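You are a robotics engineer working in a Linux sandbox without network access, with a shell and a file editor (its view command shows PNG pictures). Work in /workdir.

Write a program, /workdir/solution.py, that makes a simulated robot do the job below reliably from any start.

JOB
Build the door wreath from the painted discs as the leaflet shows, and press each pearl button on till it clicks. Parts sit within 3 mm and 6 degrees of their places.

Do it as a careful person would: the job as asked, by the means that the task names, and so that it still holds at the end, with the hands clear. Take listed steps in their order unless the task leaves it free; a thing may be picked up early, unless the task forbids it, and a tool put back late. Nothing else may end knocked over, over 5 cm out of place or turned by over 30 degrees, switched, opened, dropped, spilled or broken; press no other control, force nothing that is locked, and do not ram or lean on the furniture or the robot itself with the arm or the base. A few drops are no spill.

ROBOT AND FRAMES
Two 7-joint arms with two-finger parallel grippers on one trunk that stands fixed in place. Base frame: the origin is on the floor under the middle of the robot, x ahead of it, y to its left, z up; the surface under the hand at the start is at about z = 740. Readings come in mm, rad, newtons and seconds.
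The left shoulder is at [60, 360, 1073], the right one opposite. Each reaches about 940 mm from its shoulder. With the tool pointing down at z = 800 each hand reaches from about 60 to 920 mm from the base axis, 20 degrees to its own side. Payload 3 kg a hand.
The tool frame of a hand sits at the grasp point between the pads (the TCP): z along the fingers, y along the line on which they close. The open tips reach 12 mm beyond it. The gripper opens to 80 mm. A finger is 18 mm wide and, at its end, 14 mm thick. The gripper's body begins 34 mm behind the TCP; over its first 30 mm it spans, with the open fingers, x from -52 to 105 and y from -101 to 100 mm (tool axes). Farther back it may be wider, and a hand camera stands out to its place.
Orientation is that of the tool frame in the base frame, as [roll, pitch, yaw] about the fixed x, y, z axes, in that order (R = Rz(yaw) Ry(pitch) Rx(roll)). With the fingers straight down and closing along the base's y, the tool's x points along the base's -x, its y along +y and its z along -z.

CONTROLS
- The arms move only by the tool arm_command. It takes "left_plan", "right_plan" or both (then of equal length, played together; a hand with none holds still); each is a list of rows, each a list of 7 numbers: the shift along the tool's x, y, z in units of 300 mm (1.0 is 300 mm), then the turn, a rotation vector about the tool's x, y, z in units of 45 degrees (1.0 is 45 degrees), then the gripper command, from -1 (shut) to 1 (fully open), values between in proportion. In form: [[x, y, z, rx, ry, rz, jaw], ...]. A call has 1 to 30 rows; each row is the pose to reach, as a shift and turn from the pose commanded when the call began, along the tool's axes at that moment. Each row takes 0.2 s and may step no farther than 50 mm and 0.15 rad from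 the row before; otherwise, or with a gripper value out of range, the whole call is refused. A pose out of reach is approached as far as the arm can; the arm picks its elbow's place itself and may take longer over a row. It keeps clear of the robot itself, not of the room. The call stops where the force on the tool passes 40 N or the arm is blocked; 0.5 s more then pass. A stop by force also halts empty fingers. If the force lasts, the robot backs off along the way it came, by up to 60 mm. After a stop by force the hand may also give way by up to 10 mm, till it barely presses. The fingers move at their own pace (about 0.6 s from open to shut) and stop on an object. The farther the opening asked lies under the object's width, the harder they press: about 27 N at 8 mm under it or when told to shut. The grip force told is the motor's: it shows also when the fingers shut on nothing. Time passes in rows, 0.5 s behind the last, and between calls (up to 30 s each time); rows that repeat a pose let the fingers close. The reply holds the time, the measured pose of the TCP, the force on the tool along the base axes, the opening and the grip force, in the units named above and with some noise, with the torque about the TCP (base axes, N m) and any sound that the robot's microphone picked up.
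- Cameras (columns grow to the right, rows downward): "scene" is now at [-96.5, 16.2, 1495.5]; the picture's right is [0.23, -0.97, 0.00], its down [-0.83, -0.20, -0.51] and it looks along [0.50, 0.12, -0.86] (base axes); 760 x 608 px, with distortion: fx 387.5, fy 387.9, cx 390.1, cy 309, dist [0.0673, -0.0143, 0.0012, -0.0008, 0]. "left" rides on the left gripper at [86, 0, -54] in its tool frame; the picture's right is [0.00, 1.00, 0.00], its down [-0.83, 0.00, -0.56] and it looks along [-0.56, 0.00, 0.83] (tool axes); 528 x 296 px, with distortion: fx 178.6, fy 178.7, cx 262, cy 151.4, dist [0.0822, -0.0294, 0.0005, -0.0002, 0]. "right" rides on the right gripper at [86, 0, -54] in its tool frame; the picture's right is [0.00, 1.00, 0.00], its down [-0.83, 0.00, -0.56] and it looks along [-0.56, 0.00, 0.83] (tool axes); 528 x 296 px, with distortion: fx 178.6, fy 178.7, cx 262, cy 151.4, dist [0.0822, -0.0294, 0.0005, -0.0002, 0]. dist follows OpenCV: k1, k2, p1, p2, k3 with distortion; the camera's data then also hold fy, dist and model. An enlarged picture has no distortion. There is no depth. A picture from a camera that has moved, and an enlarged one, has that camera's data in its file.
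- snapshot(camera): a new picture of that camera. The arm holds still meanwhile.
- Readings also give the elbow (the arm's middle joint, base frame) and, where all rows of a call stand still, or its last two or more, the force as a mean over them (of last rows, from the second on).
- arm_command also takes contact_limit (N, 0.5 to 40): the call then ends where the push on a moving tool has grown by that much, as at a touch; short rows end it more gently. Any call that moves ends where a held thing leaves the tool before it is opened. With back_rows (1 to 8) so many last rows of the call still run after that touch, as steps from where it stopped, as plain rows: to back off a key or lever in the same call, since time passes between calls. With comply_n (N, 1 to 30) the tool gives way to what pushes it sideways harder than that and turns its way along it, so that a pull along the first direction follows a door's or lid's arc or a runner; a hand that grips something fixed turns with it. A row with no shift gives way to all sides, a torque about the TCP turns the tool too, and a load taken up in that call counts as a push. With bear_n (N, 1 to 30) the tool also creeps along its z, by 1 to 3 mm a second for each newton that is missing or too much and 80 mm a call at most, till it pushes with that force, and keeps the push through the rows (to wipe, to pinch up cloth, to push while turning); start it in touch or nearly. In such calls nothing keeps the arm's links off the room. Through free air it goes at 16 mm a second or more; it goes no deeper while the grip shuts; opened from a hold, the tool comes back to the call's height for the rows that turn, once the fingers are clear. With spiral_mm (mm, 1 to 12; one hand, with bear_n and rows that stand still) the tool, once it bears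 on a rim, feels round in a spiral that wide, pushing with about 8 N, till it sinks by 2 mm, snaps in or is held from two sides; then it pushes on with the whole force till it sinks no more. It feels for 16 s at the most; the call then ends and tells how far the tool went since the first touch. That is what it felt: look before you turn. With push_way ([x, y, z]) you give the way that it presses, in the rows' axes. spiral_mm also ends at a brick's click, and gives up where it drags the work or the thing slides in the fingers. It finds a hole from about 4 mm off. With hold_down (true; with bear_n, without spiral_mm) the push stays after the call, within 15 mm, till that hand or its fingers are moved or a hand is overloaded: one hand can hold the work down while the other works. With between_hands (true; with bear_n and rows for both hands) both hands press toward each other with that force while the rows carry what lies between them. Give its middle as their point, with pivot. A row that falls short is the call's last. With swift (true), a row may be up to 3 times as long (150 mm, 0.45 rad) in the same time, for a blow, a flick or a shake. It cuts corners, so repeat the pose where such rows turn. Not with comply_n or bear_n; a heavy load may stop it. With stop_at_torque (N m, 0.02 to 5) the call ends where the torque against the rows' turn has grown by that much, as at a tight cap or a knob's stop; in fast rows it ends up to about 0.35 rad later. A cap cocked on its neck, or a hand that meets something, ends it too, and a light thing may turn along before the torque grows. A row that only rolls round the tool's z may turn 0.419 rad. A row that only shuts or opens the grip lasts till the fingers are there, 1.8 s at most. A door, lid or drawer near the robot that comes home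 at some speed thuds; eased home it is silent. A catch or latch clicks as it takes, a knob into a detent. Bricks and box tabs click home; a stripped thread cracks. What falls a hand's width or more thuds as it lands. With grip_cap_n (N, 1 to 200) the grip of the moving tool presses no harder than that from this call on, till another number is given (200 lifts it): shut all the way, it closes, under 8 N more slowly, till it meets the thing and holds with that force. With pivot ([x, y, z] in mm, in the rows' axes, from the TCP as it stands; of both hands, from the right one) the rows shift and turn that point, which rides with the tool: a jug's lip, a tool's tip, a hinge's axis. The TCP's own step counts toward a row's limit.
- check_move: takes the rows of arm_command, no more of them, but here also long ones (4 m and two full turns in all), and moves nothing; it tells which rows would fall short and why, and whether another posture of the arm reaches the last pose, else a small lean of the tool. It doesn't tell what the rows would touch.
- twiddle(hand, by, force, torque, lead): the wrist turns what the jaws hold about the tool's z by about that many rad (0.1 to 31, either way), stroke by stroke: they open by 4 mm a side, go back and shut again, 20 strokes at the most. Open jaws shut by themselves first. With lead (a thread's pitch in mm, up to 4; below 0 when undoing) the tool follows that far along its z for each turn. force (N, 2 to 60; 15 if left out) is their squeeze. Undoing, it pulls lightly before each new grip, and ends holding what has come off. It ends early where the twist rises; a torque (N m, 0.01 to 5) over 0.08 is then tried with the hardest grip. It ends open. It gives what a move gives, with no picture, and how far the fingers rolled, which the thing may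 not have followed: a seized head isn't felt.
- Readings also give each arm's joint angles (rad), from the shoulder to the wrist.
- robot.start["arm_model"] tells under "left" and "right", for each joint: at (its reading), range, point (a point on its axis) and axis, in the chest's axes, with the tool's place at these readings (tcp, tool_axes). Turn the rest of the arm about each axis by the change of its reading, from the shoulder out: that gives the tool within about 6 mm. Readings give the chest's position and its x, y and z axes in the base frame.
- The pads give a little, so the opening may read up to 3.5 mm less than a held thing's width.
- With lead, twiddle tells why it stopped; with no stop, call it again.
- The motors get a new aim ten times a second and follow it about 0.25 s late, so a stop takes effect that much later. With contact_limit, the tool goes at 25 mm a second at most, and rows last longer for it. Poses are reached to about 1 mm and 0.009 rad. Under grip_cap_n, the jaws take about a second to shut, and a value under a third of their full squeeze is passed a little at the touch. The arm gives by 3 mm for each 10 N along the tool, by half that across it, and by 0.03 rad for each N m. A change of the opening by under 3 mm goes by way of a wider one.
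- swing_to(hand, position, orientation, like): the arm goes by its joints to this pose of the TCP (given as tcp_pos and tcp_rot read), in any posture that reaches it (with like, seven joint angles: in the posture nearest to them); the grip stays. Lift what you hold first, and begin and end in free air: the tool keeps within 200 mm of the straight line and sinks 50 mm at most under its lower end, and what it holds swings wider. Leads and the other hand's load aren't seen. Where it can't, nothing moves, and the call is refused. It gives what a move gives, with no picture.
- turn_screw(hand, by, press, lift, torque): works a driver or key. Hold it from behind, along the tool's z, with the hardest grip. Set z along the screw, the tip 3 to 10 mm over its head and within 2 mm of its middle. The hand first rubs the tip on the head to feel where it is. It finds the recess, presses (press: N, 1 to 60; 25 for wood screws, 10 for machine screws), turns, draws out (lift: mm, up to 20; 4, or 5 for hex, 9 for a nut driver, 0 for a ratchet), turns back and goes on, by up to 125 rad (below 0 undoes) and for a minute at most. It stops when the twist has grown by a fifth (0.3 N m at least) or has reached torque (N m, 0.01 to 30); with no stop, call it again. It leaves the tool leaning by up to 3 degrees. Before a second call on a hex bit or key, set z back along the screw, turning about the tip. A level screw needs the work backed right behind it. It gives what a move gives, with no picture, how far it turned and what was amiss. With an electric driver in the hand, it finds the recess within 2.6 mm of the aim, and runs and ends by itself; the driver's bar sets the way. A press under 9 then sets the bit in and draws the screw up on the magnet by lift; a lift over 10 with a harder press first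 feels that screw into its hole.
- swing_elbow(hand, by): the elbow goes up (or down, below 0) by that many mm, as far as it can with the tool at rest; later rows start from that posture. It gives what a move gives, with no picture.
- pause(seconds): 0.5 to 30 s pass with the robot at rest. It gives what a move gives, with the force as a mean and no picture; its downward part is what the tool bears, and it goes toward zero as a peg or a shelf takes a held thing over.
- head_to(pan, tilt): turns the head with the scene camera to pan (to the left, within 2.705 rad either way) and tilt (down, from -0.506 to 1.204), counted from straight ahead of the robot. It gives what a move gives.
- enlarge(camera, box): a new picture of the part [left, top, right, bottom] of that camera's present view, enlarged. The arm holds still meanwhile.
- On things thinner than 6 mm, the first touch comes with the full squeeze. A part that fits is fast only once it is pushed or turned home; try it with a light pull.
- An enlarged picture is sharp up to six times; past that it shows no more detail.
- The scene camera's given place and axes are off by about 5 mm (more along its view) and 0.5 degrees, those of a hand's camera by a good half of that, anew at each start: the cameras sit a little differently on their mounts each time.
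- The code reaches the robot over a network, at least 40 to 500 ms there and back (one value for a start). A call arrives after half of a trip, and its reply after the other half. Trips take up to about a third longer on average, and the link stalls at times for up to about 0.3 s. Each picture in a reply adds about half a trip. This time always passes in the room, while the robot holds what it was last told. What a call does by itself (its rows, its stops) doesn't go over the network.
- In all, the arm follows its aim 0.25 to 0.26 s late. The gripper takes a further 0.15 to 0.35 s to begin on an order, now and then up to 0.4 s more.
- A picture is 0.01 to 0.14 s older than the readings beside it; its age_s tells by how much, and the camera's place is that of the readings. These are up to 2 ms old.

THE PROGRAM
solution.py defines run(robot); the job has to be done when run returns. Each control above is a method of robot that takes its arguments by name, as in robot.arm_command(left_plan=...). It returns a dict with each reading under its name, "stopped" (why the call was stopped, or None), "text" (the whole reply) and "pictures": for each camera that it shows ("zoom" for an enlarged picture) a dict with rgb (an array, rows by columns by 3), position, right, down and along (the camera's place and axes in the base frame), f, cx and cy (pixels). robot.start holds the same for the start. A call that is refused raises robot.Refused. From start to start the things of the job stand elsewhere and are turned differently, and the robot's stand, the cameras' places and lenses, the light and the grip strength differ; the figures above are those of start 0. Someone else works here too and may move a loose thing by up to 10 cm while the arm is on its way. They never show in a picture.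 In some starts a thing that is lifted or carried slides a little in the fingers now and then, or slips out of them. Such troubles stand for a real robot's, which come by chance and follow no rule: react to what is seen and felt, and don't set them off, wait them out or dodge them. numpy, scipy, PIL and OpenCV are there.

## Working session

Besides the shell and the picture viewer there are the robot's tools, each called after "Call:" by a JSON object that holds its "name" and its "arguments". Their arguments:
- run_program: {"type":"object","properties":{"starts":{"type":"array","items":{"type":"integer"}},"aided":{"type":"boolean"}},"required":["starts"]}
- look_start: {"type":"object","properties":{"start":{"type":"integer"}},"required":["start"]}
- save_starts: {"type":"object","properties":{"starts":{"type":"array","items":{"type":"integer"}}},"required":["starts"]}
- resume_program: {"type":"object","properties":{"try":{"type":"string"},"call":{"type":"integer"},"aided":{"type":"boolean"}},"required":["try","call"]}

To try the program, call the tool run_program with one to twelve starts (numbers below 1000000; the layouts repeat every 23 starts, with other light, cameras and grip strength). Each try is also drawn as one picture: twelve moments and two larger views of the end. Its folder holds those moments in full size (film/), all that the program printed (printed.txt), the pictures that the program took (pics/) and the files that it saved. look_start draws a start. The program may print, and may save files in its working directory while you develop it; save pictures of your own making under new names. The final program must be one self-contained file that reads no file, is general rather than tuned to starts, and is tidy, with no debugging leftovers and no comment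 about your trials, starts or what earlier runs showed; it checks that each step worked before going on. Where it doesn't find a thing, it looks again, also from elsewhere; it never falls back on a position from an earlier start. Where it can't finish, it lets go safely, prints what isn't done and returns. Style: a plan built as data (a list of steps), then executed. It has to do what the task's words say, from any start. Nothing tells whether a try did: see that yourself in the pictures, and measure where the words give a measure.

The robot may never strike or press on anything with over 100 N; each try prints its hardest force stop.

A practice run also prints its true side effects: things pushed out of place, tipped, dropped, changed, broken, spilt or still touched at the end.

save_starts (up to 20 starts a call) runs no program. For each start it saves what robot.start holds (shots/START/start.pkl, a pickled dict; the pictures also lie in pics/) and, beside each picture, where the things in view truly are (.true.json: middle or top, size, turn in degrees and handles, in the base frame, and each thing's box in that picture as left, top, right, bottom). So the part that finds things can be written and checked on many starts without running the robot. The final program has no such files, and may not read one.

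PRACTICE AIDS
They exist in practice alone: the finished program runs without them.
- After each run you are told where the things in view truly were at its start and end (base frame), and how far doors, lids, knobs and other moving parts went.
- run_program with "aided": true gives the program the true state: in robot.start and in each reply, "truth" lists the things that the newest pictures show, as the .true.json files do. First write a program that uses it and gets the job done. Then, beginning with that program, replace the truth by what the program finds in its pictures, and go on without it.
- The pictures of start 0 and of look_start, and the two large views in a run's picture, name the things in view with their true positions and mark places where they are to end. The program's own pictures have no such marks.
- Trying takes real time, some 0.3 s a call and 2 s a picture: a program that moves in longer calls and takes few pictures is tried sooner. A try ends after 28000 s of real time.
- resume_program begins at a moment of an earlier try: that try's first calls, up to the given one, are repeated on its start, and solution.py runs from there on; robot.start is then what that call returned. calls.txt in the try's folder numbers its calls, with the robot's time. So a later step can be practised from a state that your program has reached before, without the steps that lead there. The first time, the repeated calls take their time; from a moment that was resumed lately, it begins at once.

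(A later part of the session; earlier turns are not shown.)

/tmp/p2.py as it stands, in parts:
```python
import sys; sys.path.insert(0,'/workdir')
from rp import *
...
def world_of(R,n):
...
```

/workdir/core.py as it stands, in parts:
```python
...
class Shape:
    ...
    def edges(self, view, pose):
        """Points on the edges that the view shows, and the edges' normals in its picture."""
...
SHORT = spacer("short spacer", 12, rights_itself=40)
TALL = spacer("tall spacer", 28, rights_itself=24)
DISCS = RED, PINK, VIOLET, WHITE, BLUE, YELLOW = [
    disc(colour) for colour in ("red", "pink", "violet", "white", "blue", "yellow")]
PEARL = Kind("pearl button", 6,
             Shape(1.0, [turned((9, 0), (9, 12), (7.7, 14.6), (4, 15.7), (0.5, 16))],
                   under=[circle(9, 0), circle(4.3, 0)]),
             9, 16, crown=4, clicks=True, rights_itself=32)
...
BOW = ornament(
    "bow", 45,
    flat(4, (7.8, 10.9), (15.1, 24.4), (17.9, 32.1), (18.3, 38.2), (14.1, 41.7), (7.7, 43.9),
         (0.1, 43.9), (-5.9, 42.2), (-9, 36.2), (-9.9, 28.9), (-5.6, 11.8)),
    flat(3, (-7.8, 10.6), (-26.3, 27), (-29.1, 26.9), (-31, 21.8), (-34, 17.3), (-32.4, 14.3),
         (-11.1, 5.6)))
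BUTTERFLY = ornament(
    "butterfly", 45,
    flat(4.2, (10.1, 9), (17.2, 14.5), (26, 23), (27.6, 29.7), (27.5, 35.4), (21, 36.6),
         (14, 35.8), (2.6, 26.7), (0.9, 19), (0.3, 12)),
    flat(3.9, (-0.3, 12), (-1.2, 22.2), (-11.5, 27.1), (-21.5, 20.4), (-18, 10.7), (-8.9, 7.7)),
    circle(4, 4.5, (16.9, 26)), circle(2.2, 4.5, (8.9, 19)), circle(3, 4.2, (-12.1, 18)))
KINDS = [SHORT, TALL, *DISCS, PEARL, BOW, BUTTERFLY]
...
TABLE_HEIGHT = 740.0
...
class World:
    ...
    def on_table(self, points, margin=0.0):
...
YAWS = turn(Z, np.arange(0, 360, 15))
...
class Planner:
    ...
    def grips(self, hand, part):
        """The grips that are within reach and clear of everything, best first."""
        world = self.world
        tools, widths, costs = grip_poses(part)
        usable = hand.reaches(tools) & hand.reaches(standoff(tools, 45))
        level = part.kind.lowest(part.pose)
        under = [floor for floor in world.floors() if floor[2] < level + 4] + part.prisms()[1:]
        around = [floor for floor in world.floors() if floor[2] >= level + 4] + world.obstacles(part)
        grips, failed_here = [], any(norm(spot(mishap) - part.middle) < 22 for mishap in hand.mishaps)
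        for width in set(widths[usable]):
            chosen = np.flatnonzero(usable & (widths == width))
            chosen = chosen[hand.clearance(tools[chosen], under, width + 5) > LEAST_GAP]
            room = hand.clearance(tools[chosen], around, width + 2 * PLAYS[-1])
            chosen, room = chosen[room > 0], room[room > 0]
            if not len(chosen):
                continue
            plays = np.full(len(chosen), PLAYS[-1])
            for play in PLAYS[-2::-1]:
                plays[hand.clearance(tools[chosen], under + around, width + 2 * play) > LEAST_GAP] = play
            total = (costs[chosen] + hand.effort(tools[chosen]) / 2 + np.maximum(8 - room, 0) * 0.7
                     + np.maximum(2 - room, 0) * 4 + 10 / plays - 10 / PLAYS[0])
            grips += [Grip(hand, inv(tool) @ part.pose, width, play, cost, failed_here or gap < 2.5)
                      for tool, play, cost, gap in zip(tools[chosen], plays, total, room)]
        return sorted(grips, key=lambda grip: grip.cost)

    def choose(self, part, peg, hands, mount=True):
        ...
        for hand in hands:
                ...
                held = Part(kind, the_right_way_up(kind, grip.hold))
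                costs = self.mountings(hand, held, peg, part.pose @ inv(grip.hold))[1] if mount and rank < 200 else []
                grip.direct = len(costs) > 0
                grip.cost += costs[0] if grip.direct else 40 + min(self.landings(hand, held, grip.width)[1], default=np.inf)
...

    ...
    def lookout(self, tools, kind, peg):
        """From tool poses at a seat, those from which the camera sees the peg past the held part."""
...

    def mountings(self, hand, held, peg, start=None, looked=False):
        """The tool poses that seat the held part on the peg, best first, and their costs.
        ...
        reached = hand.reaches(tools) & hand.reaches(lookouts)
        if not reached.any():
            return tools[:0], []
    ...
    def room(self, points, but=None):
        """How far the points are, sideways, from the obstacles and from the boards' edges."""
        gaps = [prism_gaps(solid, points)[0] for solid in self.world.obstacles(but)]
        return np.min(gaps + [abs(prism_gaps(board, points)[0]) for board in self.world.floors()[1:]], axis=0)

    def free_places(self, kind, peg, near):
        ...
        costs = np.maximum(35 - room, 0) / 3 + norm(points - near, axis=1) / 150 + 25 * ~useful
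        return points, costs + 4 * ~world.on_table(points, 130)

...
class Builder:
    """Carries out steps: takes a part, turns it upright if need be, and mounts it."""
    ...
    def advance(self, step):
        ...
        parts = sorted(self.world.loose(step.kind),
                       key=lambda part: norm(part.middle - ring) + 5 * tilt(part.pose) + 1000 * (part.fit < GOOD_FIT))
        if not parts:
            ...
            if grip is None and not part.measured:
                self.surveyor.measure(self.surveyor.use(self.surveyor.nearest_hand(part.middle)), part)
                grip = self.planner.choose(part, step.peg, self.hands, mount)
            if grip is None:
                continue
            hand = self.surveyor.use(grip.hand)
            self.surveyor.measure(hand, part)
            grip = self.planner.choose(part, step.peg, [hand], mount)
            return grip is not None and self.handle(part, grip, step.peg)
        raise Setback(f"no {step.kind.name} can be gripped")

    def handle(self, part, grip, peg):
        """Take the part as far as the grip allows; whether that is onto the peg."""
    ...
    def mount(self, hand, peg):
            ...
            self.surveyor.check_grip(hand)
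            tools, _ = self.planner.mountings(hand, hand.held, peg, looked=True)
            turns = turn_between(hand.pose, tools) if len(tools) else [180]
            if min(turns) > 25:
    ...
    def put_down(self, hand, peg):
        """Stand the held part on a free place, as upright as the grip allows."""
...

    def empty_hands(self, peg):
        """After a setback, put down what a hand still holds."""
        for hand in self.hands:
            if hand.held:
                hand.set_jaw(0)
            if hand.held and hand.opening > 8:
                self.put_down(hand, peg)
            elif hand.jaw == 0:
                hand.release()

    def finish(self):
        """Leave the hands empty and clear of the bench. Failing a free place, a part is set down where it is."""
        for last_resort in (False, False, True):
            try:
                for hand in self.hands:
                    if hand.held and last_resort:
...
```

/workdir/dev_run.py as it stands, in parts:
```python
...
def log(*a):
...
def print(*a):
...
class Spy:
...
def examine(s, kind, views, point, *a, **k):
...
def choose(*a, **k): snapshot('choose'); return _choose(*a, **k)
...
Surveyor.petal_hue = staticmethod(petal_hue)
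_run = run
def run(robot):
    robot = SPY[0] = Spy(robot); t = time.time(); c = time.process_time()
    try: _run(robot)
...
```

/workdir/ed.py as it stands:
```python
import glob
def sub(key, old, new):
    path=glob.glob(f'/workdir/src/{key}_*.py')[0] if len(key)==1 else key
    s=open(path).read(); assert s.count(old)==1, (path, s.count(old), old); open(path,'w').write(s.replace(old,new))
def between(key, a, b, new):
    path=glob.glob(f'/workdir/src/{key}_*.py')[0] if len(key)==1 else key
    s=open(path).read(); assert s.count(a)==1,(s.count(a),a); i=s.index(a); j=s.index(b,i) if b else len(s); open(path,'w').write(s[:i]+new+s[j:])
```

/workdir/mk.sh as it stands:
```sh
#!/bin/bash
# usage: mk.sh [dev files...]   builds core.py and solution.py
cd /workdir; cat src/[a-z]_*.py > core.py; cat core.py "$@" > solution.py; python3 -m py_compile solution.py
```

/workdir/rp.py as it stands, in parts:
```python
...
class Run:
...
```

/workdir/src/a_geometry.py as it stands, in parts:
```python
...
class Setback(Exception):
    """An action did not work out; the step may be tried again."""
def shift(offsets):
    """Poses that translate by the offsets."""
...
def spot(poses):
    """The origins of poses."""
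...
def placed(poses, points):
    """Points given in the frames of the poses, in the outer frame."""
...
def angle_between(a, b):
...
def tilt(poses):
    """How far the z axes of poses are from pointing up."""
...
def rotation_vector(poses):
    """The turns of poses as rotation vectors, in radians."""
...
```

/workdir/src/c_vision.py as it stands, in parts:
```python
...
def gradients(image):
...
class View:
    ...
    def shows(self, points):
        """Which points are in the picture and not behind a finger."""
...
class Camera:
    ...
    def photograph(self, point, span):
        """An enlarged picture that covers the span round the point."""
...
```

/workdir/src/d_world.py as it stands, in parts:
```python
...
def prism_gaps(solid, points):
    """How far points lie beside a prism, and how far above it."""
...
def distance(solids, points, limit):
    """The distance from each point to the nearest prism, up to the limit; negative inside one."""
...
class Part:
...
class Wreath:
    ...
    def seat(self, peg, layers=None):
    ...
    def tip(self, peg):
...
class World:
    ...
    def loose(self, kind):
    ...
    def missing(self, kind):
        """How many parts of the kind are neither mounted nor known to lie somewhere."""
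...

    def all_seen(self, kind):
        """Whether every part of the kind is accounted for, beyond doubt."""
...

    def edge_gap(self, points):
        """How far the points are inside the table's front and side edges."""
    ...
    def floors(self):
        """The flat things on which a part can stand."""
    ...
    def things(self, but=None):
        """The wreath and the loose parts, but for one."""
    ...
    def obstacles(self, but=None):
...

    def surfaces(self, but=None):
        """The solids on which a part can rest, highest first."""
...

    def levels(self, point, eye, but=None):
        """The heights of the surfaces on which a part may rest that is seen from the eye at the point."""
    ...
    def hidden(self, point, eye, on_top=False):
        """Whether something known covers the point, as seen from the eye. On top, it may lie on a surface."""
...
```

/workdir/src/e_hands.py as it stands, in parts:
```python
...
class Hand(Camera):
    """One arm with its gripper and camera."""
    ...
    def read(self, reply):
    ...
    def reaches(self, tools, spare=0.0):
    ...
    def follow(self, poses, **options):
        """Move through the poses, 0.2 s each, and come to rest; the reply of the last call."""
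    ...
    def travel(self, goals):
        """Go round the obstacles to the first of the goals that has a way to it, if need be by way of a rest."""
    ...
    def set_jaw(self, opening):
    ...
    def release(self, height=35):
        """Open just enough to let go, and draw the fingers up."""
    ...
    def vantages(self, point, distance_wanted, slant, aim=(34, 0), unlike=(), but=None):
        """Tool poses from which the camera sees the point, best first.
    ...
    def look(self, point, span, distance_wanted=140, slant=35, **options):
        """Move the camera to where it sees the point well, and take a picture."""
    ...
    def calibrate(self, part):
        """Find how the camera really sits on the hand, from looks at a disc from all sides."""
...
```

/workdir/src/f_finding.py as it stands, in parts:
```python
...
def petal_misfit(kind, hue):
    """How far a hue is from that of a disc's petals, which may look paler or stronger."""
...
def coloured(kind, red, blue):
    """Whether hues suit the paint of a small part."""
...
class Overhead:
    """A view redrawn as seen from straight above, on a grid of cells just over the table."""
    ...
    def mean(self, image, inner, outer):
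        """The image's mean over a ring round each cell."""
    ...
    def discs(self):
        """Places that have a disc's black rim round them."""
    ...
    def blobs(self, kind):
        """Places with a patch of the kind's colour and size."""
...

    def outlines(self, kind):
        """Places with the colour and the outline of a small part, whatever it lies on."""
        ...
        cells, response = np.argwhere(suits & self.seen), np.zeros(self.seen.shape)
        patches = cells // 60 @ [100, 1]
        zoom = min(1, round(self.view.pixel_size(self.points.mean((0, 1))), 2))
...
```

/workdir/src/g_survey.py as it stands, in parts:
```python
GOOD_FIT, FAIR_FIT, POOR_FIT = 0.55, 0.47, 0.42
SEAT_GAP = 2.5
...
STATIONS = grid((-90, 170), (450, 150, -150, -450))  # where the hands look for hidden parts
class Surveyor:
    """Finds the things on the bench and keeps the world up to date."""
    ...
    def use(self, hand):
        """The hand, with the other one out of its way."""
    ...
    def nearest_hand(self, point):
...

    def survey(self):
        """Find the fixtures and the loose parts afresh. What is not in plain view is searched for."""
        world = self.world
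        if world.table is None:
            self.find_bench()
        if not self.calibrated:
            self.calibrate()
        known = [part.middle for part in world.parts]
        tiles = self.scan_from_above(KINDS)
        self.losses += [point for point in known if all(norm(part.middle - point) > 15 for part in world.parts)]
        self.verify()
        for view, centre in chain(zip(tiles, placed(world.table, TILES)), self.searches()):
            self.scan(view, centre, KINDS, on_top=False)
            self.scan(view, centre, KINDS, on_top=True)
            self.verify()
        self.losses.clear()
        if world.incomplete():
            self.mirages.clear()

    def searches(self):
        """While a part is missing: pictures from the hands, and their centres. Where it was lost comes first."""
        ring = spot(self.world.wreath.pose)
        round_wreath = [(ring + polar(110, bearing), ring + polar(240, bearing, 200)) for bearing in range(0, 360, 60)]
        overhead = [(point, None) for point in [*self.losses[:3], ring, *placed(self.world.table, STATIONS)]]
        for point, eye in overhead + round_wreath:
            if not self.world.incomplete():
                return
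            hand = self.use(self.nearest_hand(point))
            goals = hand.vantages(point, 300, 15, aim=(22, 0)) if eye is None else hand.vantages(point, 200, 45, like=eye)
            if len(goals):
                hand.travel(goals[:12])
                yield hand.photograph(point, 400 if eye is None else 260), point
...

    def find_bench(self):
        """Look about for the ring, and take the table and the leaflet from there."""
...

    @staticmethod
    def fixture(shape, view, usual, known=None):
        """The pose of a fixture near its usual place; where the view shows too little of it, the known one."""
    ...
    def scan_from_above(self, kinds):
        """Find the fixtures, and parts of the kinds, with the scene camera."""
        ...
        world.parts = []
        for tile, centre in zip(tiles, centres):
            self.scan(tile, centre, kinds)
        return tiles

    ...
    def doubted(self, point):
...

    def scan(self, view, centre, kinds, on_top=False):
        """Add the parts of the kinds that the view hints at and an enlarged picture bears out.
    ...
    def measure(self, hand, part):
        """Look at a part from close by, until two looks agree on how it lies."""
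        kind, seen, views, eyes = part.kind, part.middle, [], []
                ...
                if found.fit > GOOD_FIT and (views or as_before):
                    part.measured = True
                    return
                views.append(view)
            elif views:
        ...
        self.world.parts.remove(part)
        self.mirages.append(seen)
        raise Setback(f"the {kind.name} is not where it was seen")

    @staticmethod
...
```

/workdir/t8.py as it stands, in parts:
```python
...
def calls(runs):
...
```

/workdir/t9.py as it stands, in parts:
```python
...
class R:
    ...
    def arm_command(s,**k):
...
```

```bash
cd /workdir && cat > /tmp/e2.py <<'E'
import sys; sys.path.insert(0,'/workdir')
from ed import *
between('g','''    def survey(self):''','''    def find_bench(self):''','''    def survey(self):
        """Find the fixtures and the loose parts afresh. What is not in plain view is searched for."""
        world = self.world
        if world.table is None:
            self.find_bench()
        if not self.calibrated:
            self.calibrate()
        known = [part.middle for part in world.parts]
        self.scan_from_above(KINDS)
        self.losses += [point for point in known if all(norm(part.middle - point) > 15 for part in world.parts)]
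        ring, eyes = spot(world.wreath.pose), []
        looks = [(point, 15) for point in (*self.losses[:3], ring)] + 3 * [(ring, 45)]
        for point, slant in looks + [(point, 15) for point in placed(world.table, STATIONS)]:
            if self.all_found():
                return self.losses.clear()
            hand = self.use(self.nearest_hand(point))
            goals = hand.vantages(point, 280, slant, aim=(22, 0), unlike=eyes * (slant > 15))[:12]
            if len(goals):
                hand.travel(goals)
                self.scan([hand.photograph(point, 380)], [point], KINDS)
                eyes.append(spot(hand.placement))
        if not self.all_found():
            self.mirages.clear()

    def all_found(self):
        """Whether every part is accounted for. Those that were seen only faintly get a close look."""
        for part in [part for part in self.world.parts if part.fit < GOOD_FIT]:
            self.measure(self.use(self.nearest_hand(part.middle)), part)
        return not any(self.world.missing(kind) for kind in KINDS)

''')
sub('g','''        for tile, centre in zip(tiles, centres):
            self.scan(tile, centre, kinds)
''','''        self.scan(tiles, centres, kinds)
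''')
between('g','''    def scan(self, view, centre, kinds, on_top=False):''','''    @staticmethod
    def petal_hue''','''    def scan(self, views, centres, kinds):
        """Add the parts of the kinds that the views show: on the floors, and else on top of other things."""
        overheads = [Overhead(view, centre, (300, 300), 1.5, 70 if view.tool is None else 60)
                     for view, centre in zip(views, centres)]
        for on_top, overhead in product((False, True), overheads):
            self.add_discs(overhead, on_top)
            for kind in (BOW, BUTTERFLY, TALL, SHORT, PEARL):
                if kind in kinds and not self.surely_found(kind):
                    self.add_parts(kind, overhead, on_top)

    def surely_found(self, kind):
        return not self.world.missing(kind) and all(part.fit > SURE_FIT for part in self.world.loose(kind))

    def add_discs(self, overhead, on_top):
        """Add the missing discs, which are told apart by the colour of their petals."""
        wanted = [kind for kind in DISCS if self.world.missing(kind)]
        if wanted:
            found = list(self.sightings(wanted[0], overhead.view, overhead.discs(), on_top))
            misfits = [[petal_misfit(kind, self.petal_hue(part, near)) for kind in wanted] for part, near in found]
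            for row, column in zip(*linear_sum_assignment(np.reshape(misfits, (-1, len(wanted))))):
                if misfits[row][column] < 0.2:
                    self.world.parts.append(Part(wanted[column], found[row][0].pose, found[row][0].fit))

    def add_parts(self, kind, overhead, on_top):
        """Add parts of the kind; of too many, those that fit best are kept."""
        world = self.world
        hints = overhead.outlines(kind) if on_top and not kind.span else overhead.blobs(kind)
        for part, _ in self.sightings(kind, overhead.view, hints, on_top):
            world.parts.append(part)
            if world.missing(kind) < 0:
                world.parts.remove(min(world.loose(kind), key=lambda other: other.fit))
            if self.surely_found(kind):
                return

    def sightings(self, kind, view, hints, on_top):
        """The new parts of the kind at the hinted places, each with its enlarged picture."""
        world = self.world
        fresh = (point for point in hints if world.edge_gap(point) > -10 and not world.hidden(point, view.eye, on_top))
        for point in islice(fresh, 4 if on_top else None):
            near = view.source.photograph(point, 2.4 * kind.extent + 30)
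            part = self.examine(kind, [near], point, 8 + kind.span / 4)
            known = any(norm((part.middle - other.middle)[:2]) < 14 for other in world.loose(kind))
            known |= on_top and world.hidden(part.middle, view.eye, on_top)
            if not known and part.fit > FAIR_FIT + 0.15 * self.doubted(part.middle):
                yield part, near

''')
between('d','''    def all_seen(self, kind):''','''    def edge_gap(self, points):''','')
sub('g','GOOD_FIT, FAIR_FIT, POOR_FIT = 0.55, 0.47, 0.42','SURE_FIT, GOOD_FIT, FAIR_FIT, POOR_FIT = 0.6, 0.55, 0.47, 0.42')
sub('g','''        """Look at a part from close by, until two looks agree on how it lies."""''','''        """Look at a part from close by, until two looks agree on how it lies. False if it is not there."""''')
sub('g','''                    part.measured = True
                    return
''','''                    part.measured = True
                    return True
''')
sub('g','''        self.mirages.append(seen)
        raise Setback(f"the {kind.name} is not where it was seen")
''','''        self.mirages.append(seen)
        return False
''')
# ---- planner
sub('h','''failed_here or gap < 2.5)''','''failed_here or gap < 1.5)''')
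sub('h','''                costs = self.mountings(hand, held, peg, part.pose @ inv(grip.hold))[1] if mount and rank < 200 else []
''','''                start = part.pose @ inv(grip.hold)
                costs = self.mountings(hand, held, peg, start, spare=0.15)[1] if mount and rank < 200 else []
''')
between('h','''    def mountings(self, hand, held, peg, start=None, looked=False):''','''        if not reached.any():''','''    def mountings(self, hand, held, peg, start=None, spare=0.0, looked=False):
        """The tool poses that seat the held part on the peg, best first, and their costs.

        Each has that much reach to spare. Unless the hand has looked at the peg already, each needs a lookout too.
        """
        kind, solids = held.kind, self.world.solids()
        tools = self.world.wreath.seat(peg) @ (YAWS[:1] if kind.keyed else YAWS) @ inv(held.pose)
        lean = angle_between(tools[0, :3, 2], -Z)
        if lean > 40:
            return tools[:0], []
        over = shift(Z * 50) @ tools
        lookouts = over if looked else self.lookout(tools, kind, peg)
        reached = hand.reaches(np.stack([tools, over, lookouts]), spare).all(0)
''')
sub('h','''        """How far the points are, sideways, from the obstacles and from the boards' edges."""
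        gaps = [prism_gaps(solid, points)[0] for solid in self.world.obstacles(but)]
''','''        """How far the points are, sideways, from the obstacles, the boards' edges and the table's brink."""
        gaps = [prism_gaps(solid, points)[0] for solid in self.world.obstacles(but)] + [self.world.edge_gap(points) - 40]
''')
sub('h','costs + 4 * ~world.on_table(points, 130)','costs + 4 * (world.edge_gap(points) < 130)')
# ---- builder
sub('i','''key=lambda part: norm(part.middle - ring) + 5 * tilt(part.pose) + 1000 * (part.fit < GOOD_FIT))''','''key=lambda part: norm(part.middle - ring) + 5 * tilt(part.pose))''')
sub('i','''                self.surveyor.measure(self.surveyor.use(self.surveyor.nearest_hand(part.middle)), part)
''','''                self.look_at(part, self.surveyor.nearest_hand(part.middle))
''')
sub('i','''            hand = self.surveyor.use(grip.hand)
            self.surveyor.measure(hand, part)
            grip = self.planner.choose(part, step.peg, [hand], mount)
''','''            self.look_at(part, grip.hand)
            grip = self.planner.choose(part, step.peg, [grip.hand], mount)
''')
sub('i','''    def handle(self, part, grip, peg):''','''    def look_at(self, part, hand):
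        if not self.surveyor.measure(self.surveyor.use(hand), part):
            self.surveyor.losses.append(part.middle)
            raise Setback(f"the {part.kind.name} is not where it was seen")

    def handle(self, part, grip, peg):''')
sub('i','''            tools, _ = self.planner.mountings(hand, hand.held, peg, looked=True)
''','''            tools, _ = self.planner.mountings(hand, hand.held, peg, spare=-0.15, looked=True)
''')
between('i','''    def empty_hands(self, peg):''','''    def finish(self):''','''    def empty_hands(self, peg):
        """After a setback, put down what a hand still holds, or note where it has lost it."""
        for hand in self.hands:
            if hand.held:
                hand.set_jaw(0)
                if hand.opening > 8:
                    self.put_down(hand, peg)
                    continue
                self.surveyor.losses.insert(0, np.r_[hand.pose[:2, 3], TABLE_HEIGHT])
                if norm((spot(hand.pose) - self.world.wreath.tip(peg))[:2]) < 20:
                    self.placer = hand
            if hand.jaw == 0:
                hand.release()

''')
# ---- dev
sub('dev_run.py','''_run = run
''','''DROP = [0.0]; RNG = [None]; FATE = {}
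_traverse = Hand.traverse
def traverse(h, path):
    if h.held and DROP[0]:
        if id(h.held) not in FATE: FATE[id(h.held)] = (h.held, RNG[0].random() < DROP[0] * (1.5 if h.held.kind in (PEARL, TALL, BOW, BUTTERFLY) else 0.8))
        if FATE[id(h.held)][1]:
            k = int(np.ceil(len(path) * RNG[0].random() ** 0.5)); log('FORCED DROP', h.held.kind.name, k, len(path), spot(path[k - 1]), 'from ring %.0f' % norm((spot(path[k - 1]) - spot(h.world.wreath.pose))[:2]))
            if k > 3: _traverse(h, path[:k - 3]) if k > 6 else h.follow(path[:k - 3])
            part = list(path[max(k - 3, 0):k + 1]); part += [part[-1]] * 3
            steps = inv(h.aim) @ np.array(part); jaws = [-1 if i < min(k, 3) - 2 else (h.opening + 10) / 40 - 1 for i in range(len(part))]
            h.read(h.robot.arm_command(**{h.name + '_plan': np.c_[spot(steps) / 300, rotation_vector(steps) / (np.pi / 4), jaws].tolist()})); h.aim = h.pose
            h.robot.pause(seconds=1.5)
            raise Setback('FORCED')
    return _traverse(h, path)
Hand.traverse = traverse
_survey = Surveyor.survey
class GiveUp(Exception): pass
FAILS = [0]
def survey(s):
    _survey(s); w = s.world; gone = [k for k in KINDS if w.missing(k)]
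    FAILS[0] = FAILS[0] + 1 if gone else 0
    if gone:
        T = [t for t in ALL.values() if any(k.name.split()[0] in t['name'] for k in gone)]
        print('MISSED', [k.name for k in gone], [(t['name'], t['centre'], t['tilt']) for t in SPY[0].things if any(k.name.split()[0] in t['name'] for k in gone)])
    if FAILS[0] >= GIVEUP[0]:
        if DROP[0] and all(k in (PEARL, BOW, BUTTERFLY) for k in gone):
            for k in gone: k.count -= w.missing(k)
        else: raise GiveUp
ALL = {}; GIVEUP = [3]
Surveyor.survey = survey
_carry = Builder.carry_out
def carry_out(s, step):
    left = step.kind.count - sum(st.count(step.kind) for st in s.world.wreath.stacks.values())
    return True if DROP[0] and left <= 0 else _carry(s, step)
Builder.carry_out = carry_out
_advance = Builder.advance
def advance(s, step):
    if DROP[0] and step.kind.count - sum(st.count(step.kind) for st in s.world.wreath.stacks.values()) <= 0: raise Skip
    return _advance(s, step)
class Skip(Exception): pass
Builder.advance = advance
def carry_out2(s, step):
    try: return carry_out(s, step)
    except Skip: return True
Builder.carry_out = carry_out2
_run = run
''')
sub('dev_run.py','''    robot = SPY[0] = Spy(robot);''','''    RNG[0] = np.random.default_rng(int(abs(robot.start['left_tcp_pos'][0] * 1000 + robot.start['right_tcp_pos'][1] * 10)))
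    robot = SPY[0] = Spy(robot);''')
open('/workdir/dev_drop.py','w').write('DROP[0] = 0.25; GIVEUP[0] = 1\n')
E
python3 /tmp/e2.py && ./mk.sh dev_run.py && cat > /tmp/r7.py <<'E'
import sys; sys.path.insert(0,'/workdir'); sys.path.insert(0,'/tmp')
from rp import *
from p2 import world_of
import time
R=Run('13.4')
for n in range(204,330):
    name,kw,c=R.calls[n]
    if name=='enlarge' and kw['box'][2]-kw['box'][0]>(300 if kw['camera']=='scene' else 250):
        v=R.view(n); W=world_of(R,n); true=np.array([612,365,760.])
        if not v.shows(true[None])[0]: continue
        O=Overhead(v,true,(300,300),1.5,70)
        for kind in (SHORT,TALL,PEARL):
            t=time.time(); H=O.outlines(kind); t=time.time()-t
            fresh=[p for p in H if not W.hidden(p,v.eye,True)]
            print(n,kw,kind.name,len(H),len(fresh),'%.1fs'%t,[tuple(p[:2].round().astype(int).tolist()) for p in fresh[:6]])
E
python3 /tmp/r7.py
```

```text
208 {'camera': 'scene', 'box': [0, 0, 760, 608]} short spacer 30 21 1.1s [(316, 438), (690, 629), (651, 564), (658, 524), (699, 642), (620, 370)]
208 {'camera': 'scene', 'box': [0, 0, 760, 608]} tall spacer 30 23 0.5s [(634, 364), (434, 324), (572, 191), (567, 212), (670, 290), (602, 362)]
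208 {'camera': 'scene', 'box': [0, 0, 760, 608]} pearl button 30 6 6.4s [(524, 586), (572, 96), (546, 96), (616, 371), (506, 569), (598, 514)]
258 {'camera': 'left', 'box': [44, 0, 481, 245]} short spacer 30 24 0.3s [(616, 364), (585, 484), (444, 90), (656, 521), (528, 600), (624, 482)]
258 {'camera': 'left', 'box': [44, 0, 481, 245]} tall spacer 30 26 0.4s [(480, 206), (586, 194), (476, 222), (634, 356), (669, 302), (472, 238)]
258 {'camera': 'left', 'box': [44, 0, 481, 245]} pearl button 30 6 4.1s [(406, 96), (558, 485), (410, 136), (578, 488), (510, 566), (576, 254)]
278 {'camera': 'left', 'box': [44, 0, 482, 246]} short spacer 11 3 0.1s [(610, 365), (687, 530), (662, 521)]
278 {'camera': 'left', 'box': [44, 0, 482, 246]} tall spacer 30 27 0.3s [(474, 306), (484, 293), (620, 344), (459, 302), (621, 370), (636, 227)]
278 {'camera': 'left', 'box': [44, 0, 482, 246]} pearl button 30 3 5.5s [(354, 516), (610, 365), (354, 563)]
281 {'camera': 'left', 'box': [45, 0, 480, 244]} short spacer 11 6 0.2s [(603, 378), (680, 491), (660, 500), (441, 534), (442, 584), (663, 485)]
281 {'camera': 'left', 'box': [45, 0, 480, 244]} tall spacer 30 26 0.4s [(570, 179), (466, 334), (495, 227), (596, 364), (624, 371), (609, 354)]
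281 {'camera': 'left', 'box': [45, 0, 480, 244]} pearl button 30 2 3.5s [(567, 92), (508, 510)]
```

```bash
cd /workdir && cat > /tmp/e3.py <<'E'
import sys; sys.path.insert(0,'/workdir')
from ed import *
between('f','''    def outlines(self, kind):''','''        patches = cells''','''    def outlines(self, kind, bases):
        """Places on or by the bases that have the colour and the outline of a small part."""
        edges = np.hypot(*gradients(self.light)) > 0.015
        suits = (self.mean(coloured(kind, self.red, self.blue), 0, 6) > 0.6) & (self.mean(edges, 7, 14) > 0.2)
        suits &= self.seen & (distance(bases, self.points, 30) < 30)
        cells, response = np.argwhere(suits), np.zeros(suits.shape)
''')
sub('g','overhead.outlines(kind) if','overhead.outlines(kind, world.bases()) if')
between('d','''    def surfaces(self, but=None):''','''    def levels(''','''    def bases(self, but=None):
        """The faces of the wreath and of the loose parts that are wide enough for a part to lie on."""
        return [solid for solid in self.things(but) if solid[5] > 20]

    def surfaces(self, but=None):
        """The solids on which a part can rest, highest first."""
        return sorted(self.floors() + self.bases(but), key=lambda solid: -solid[2])

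''')
sub('g','''        self.scan(tiles, centres, kinds)
''','''        ring = spot(world.wreath.pose)
        self.scan([head.photograph(ring, 340), *tiles], [ring, *centres], kinds)
''')
E
python3 /tmp/e3.py && ./mk.sh dev_run.py dev_drop.py
```

```text
(no output)
```

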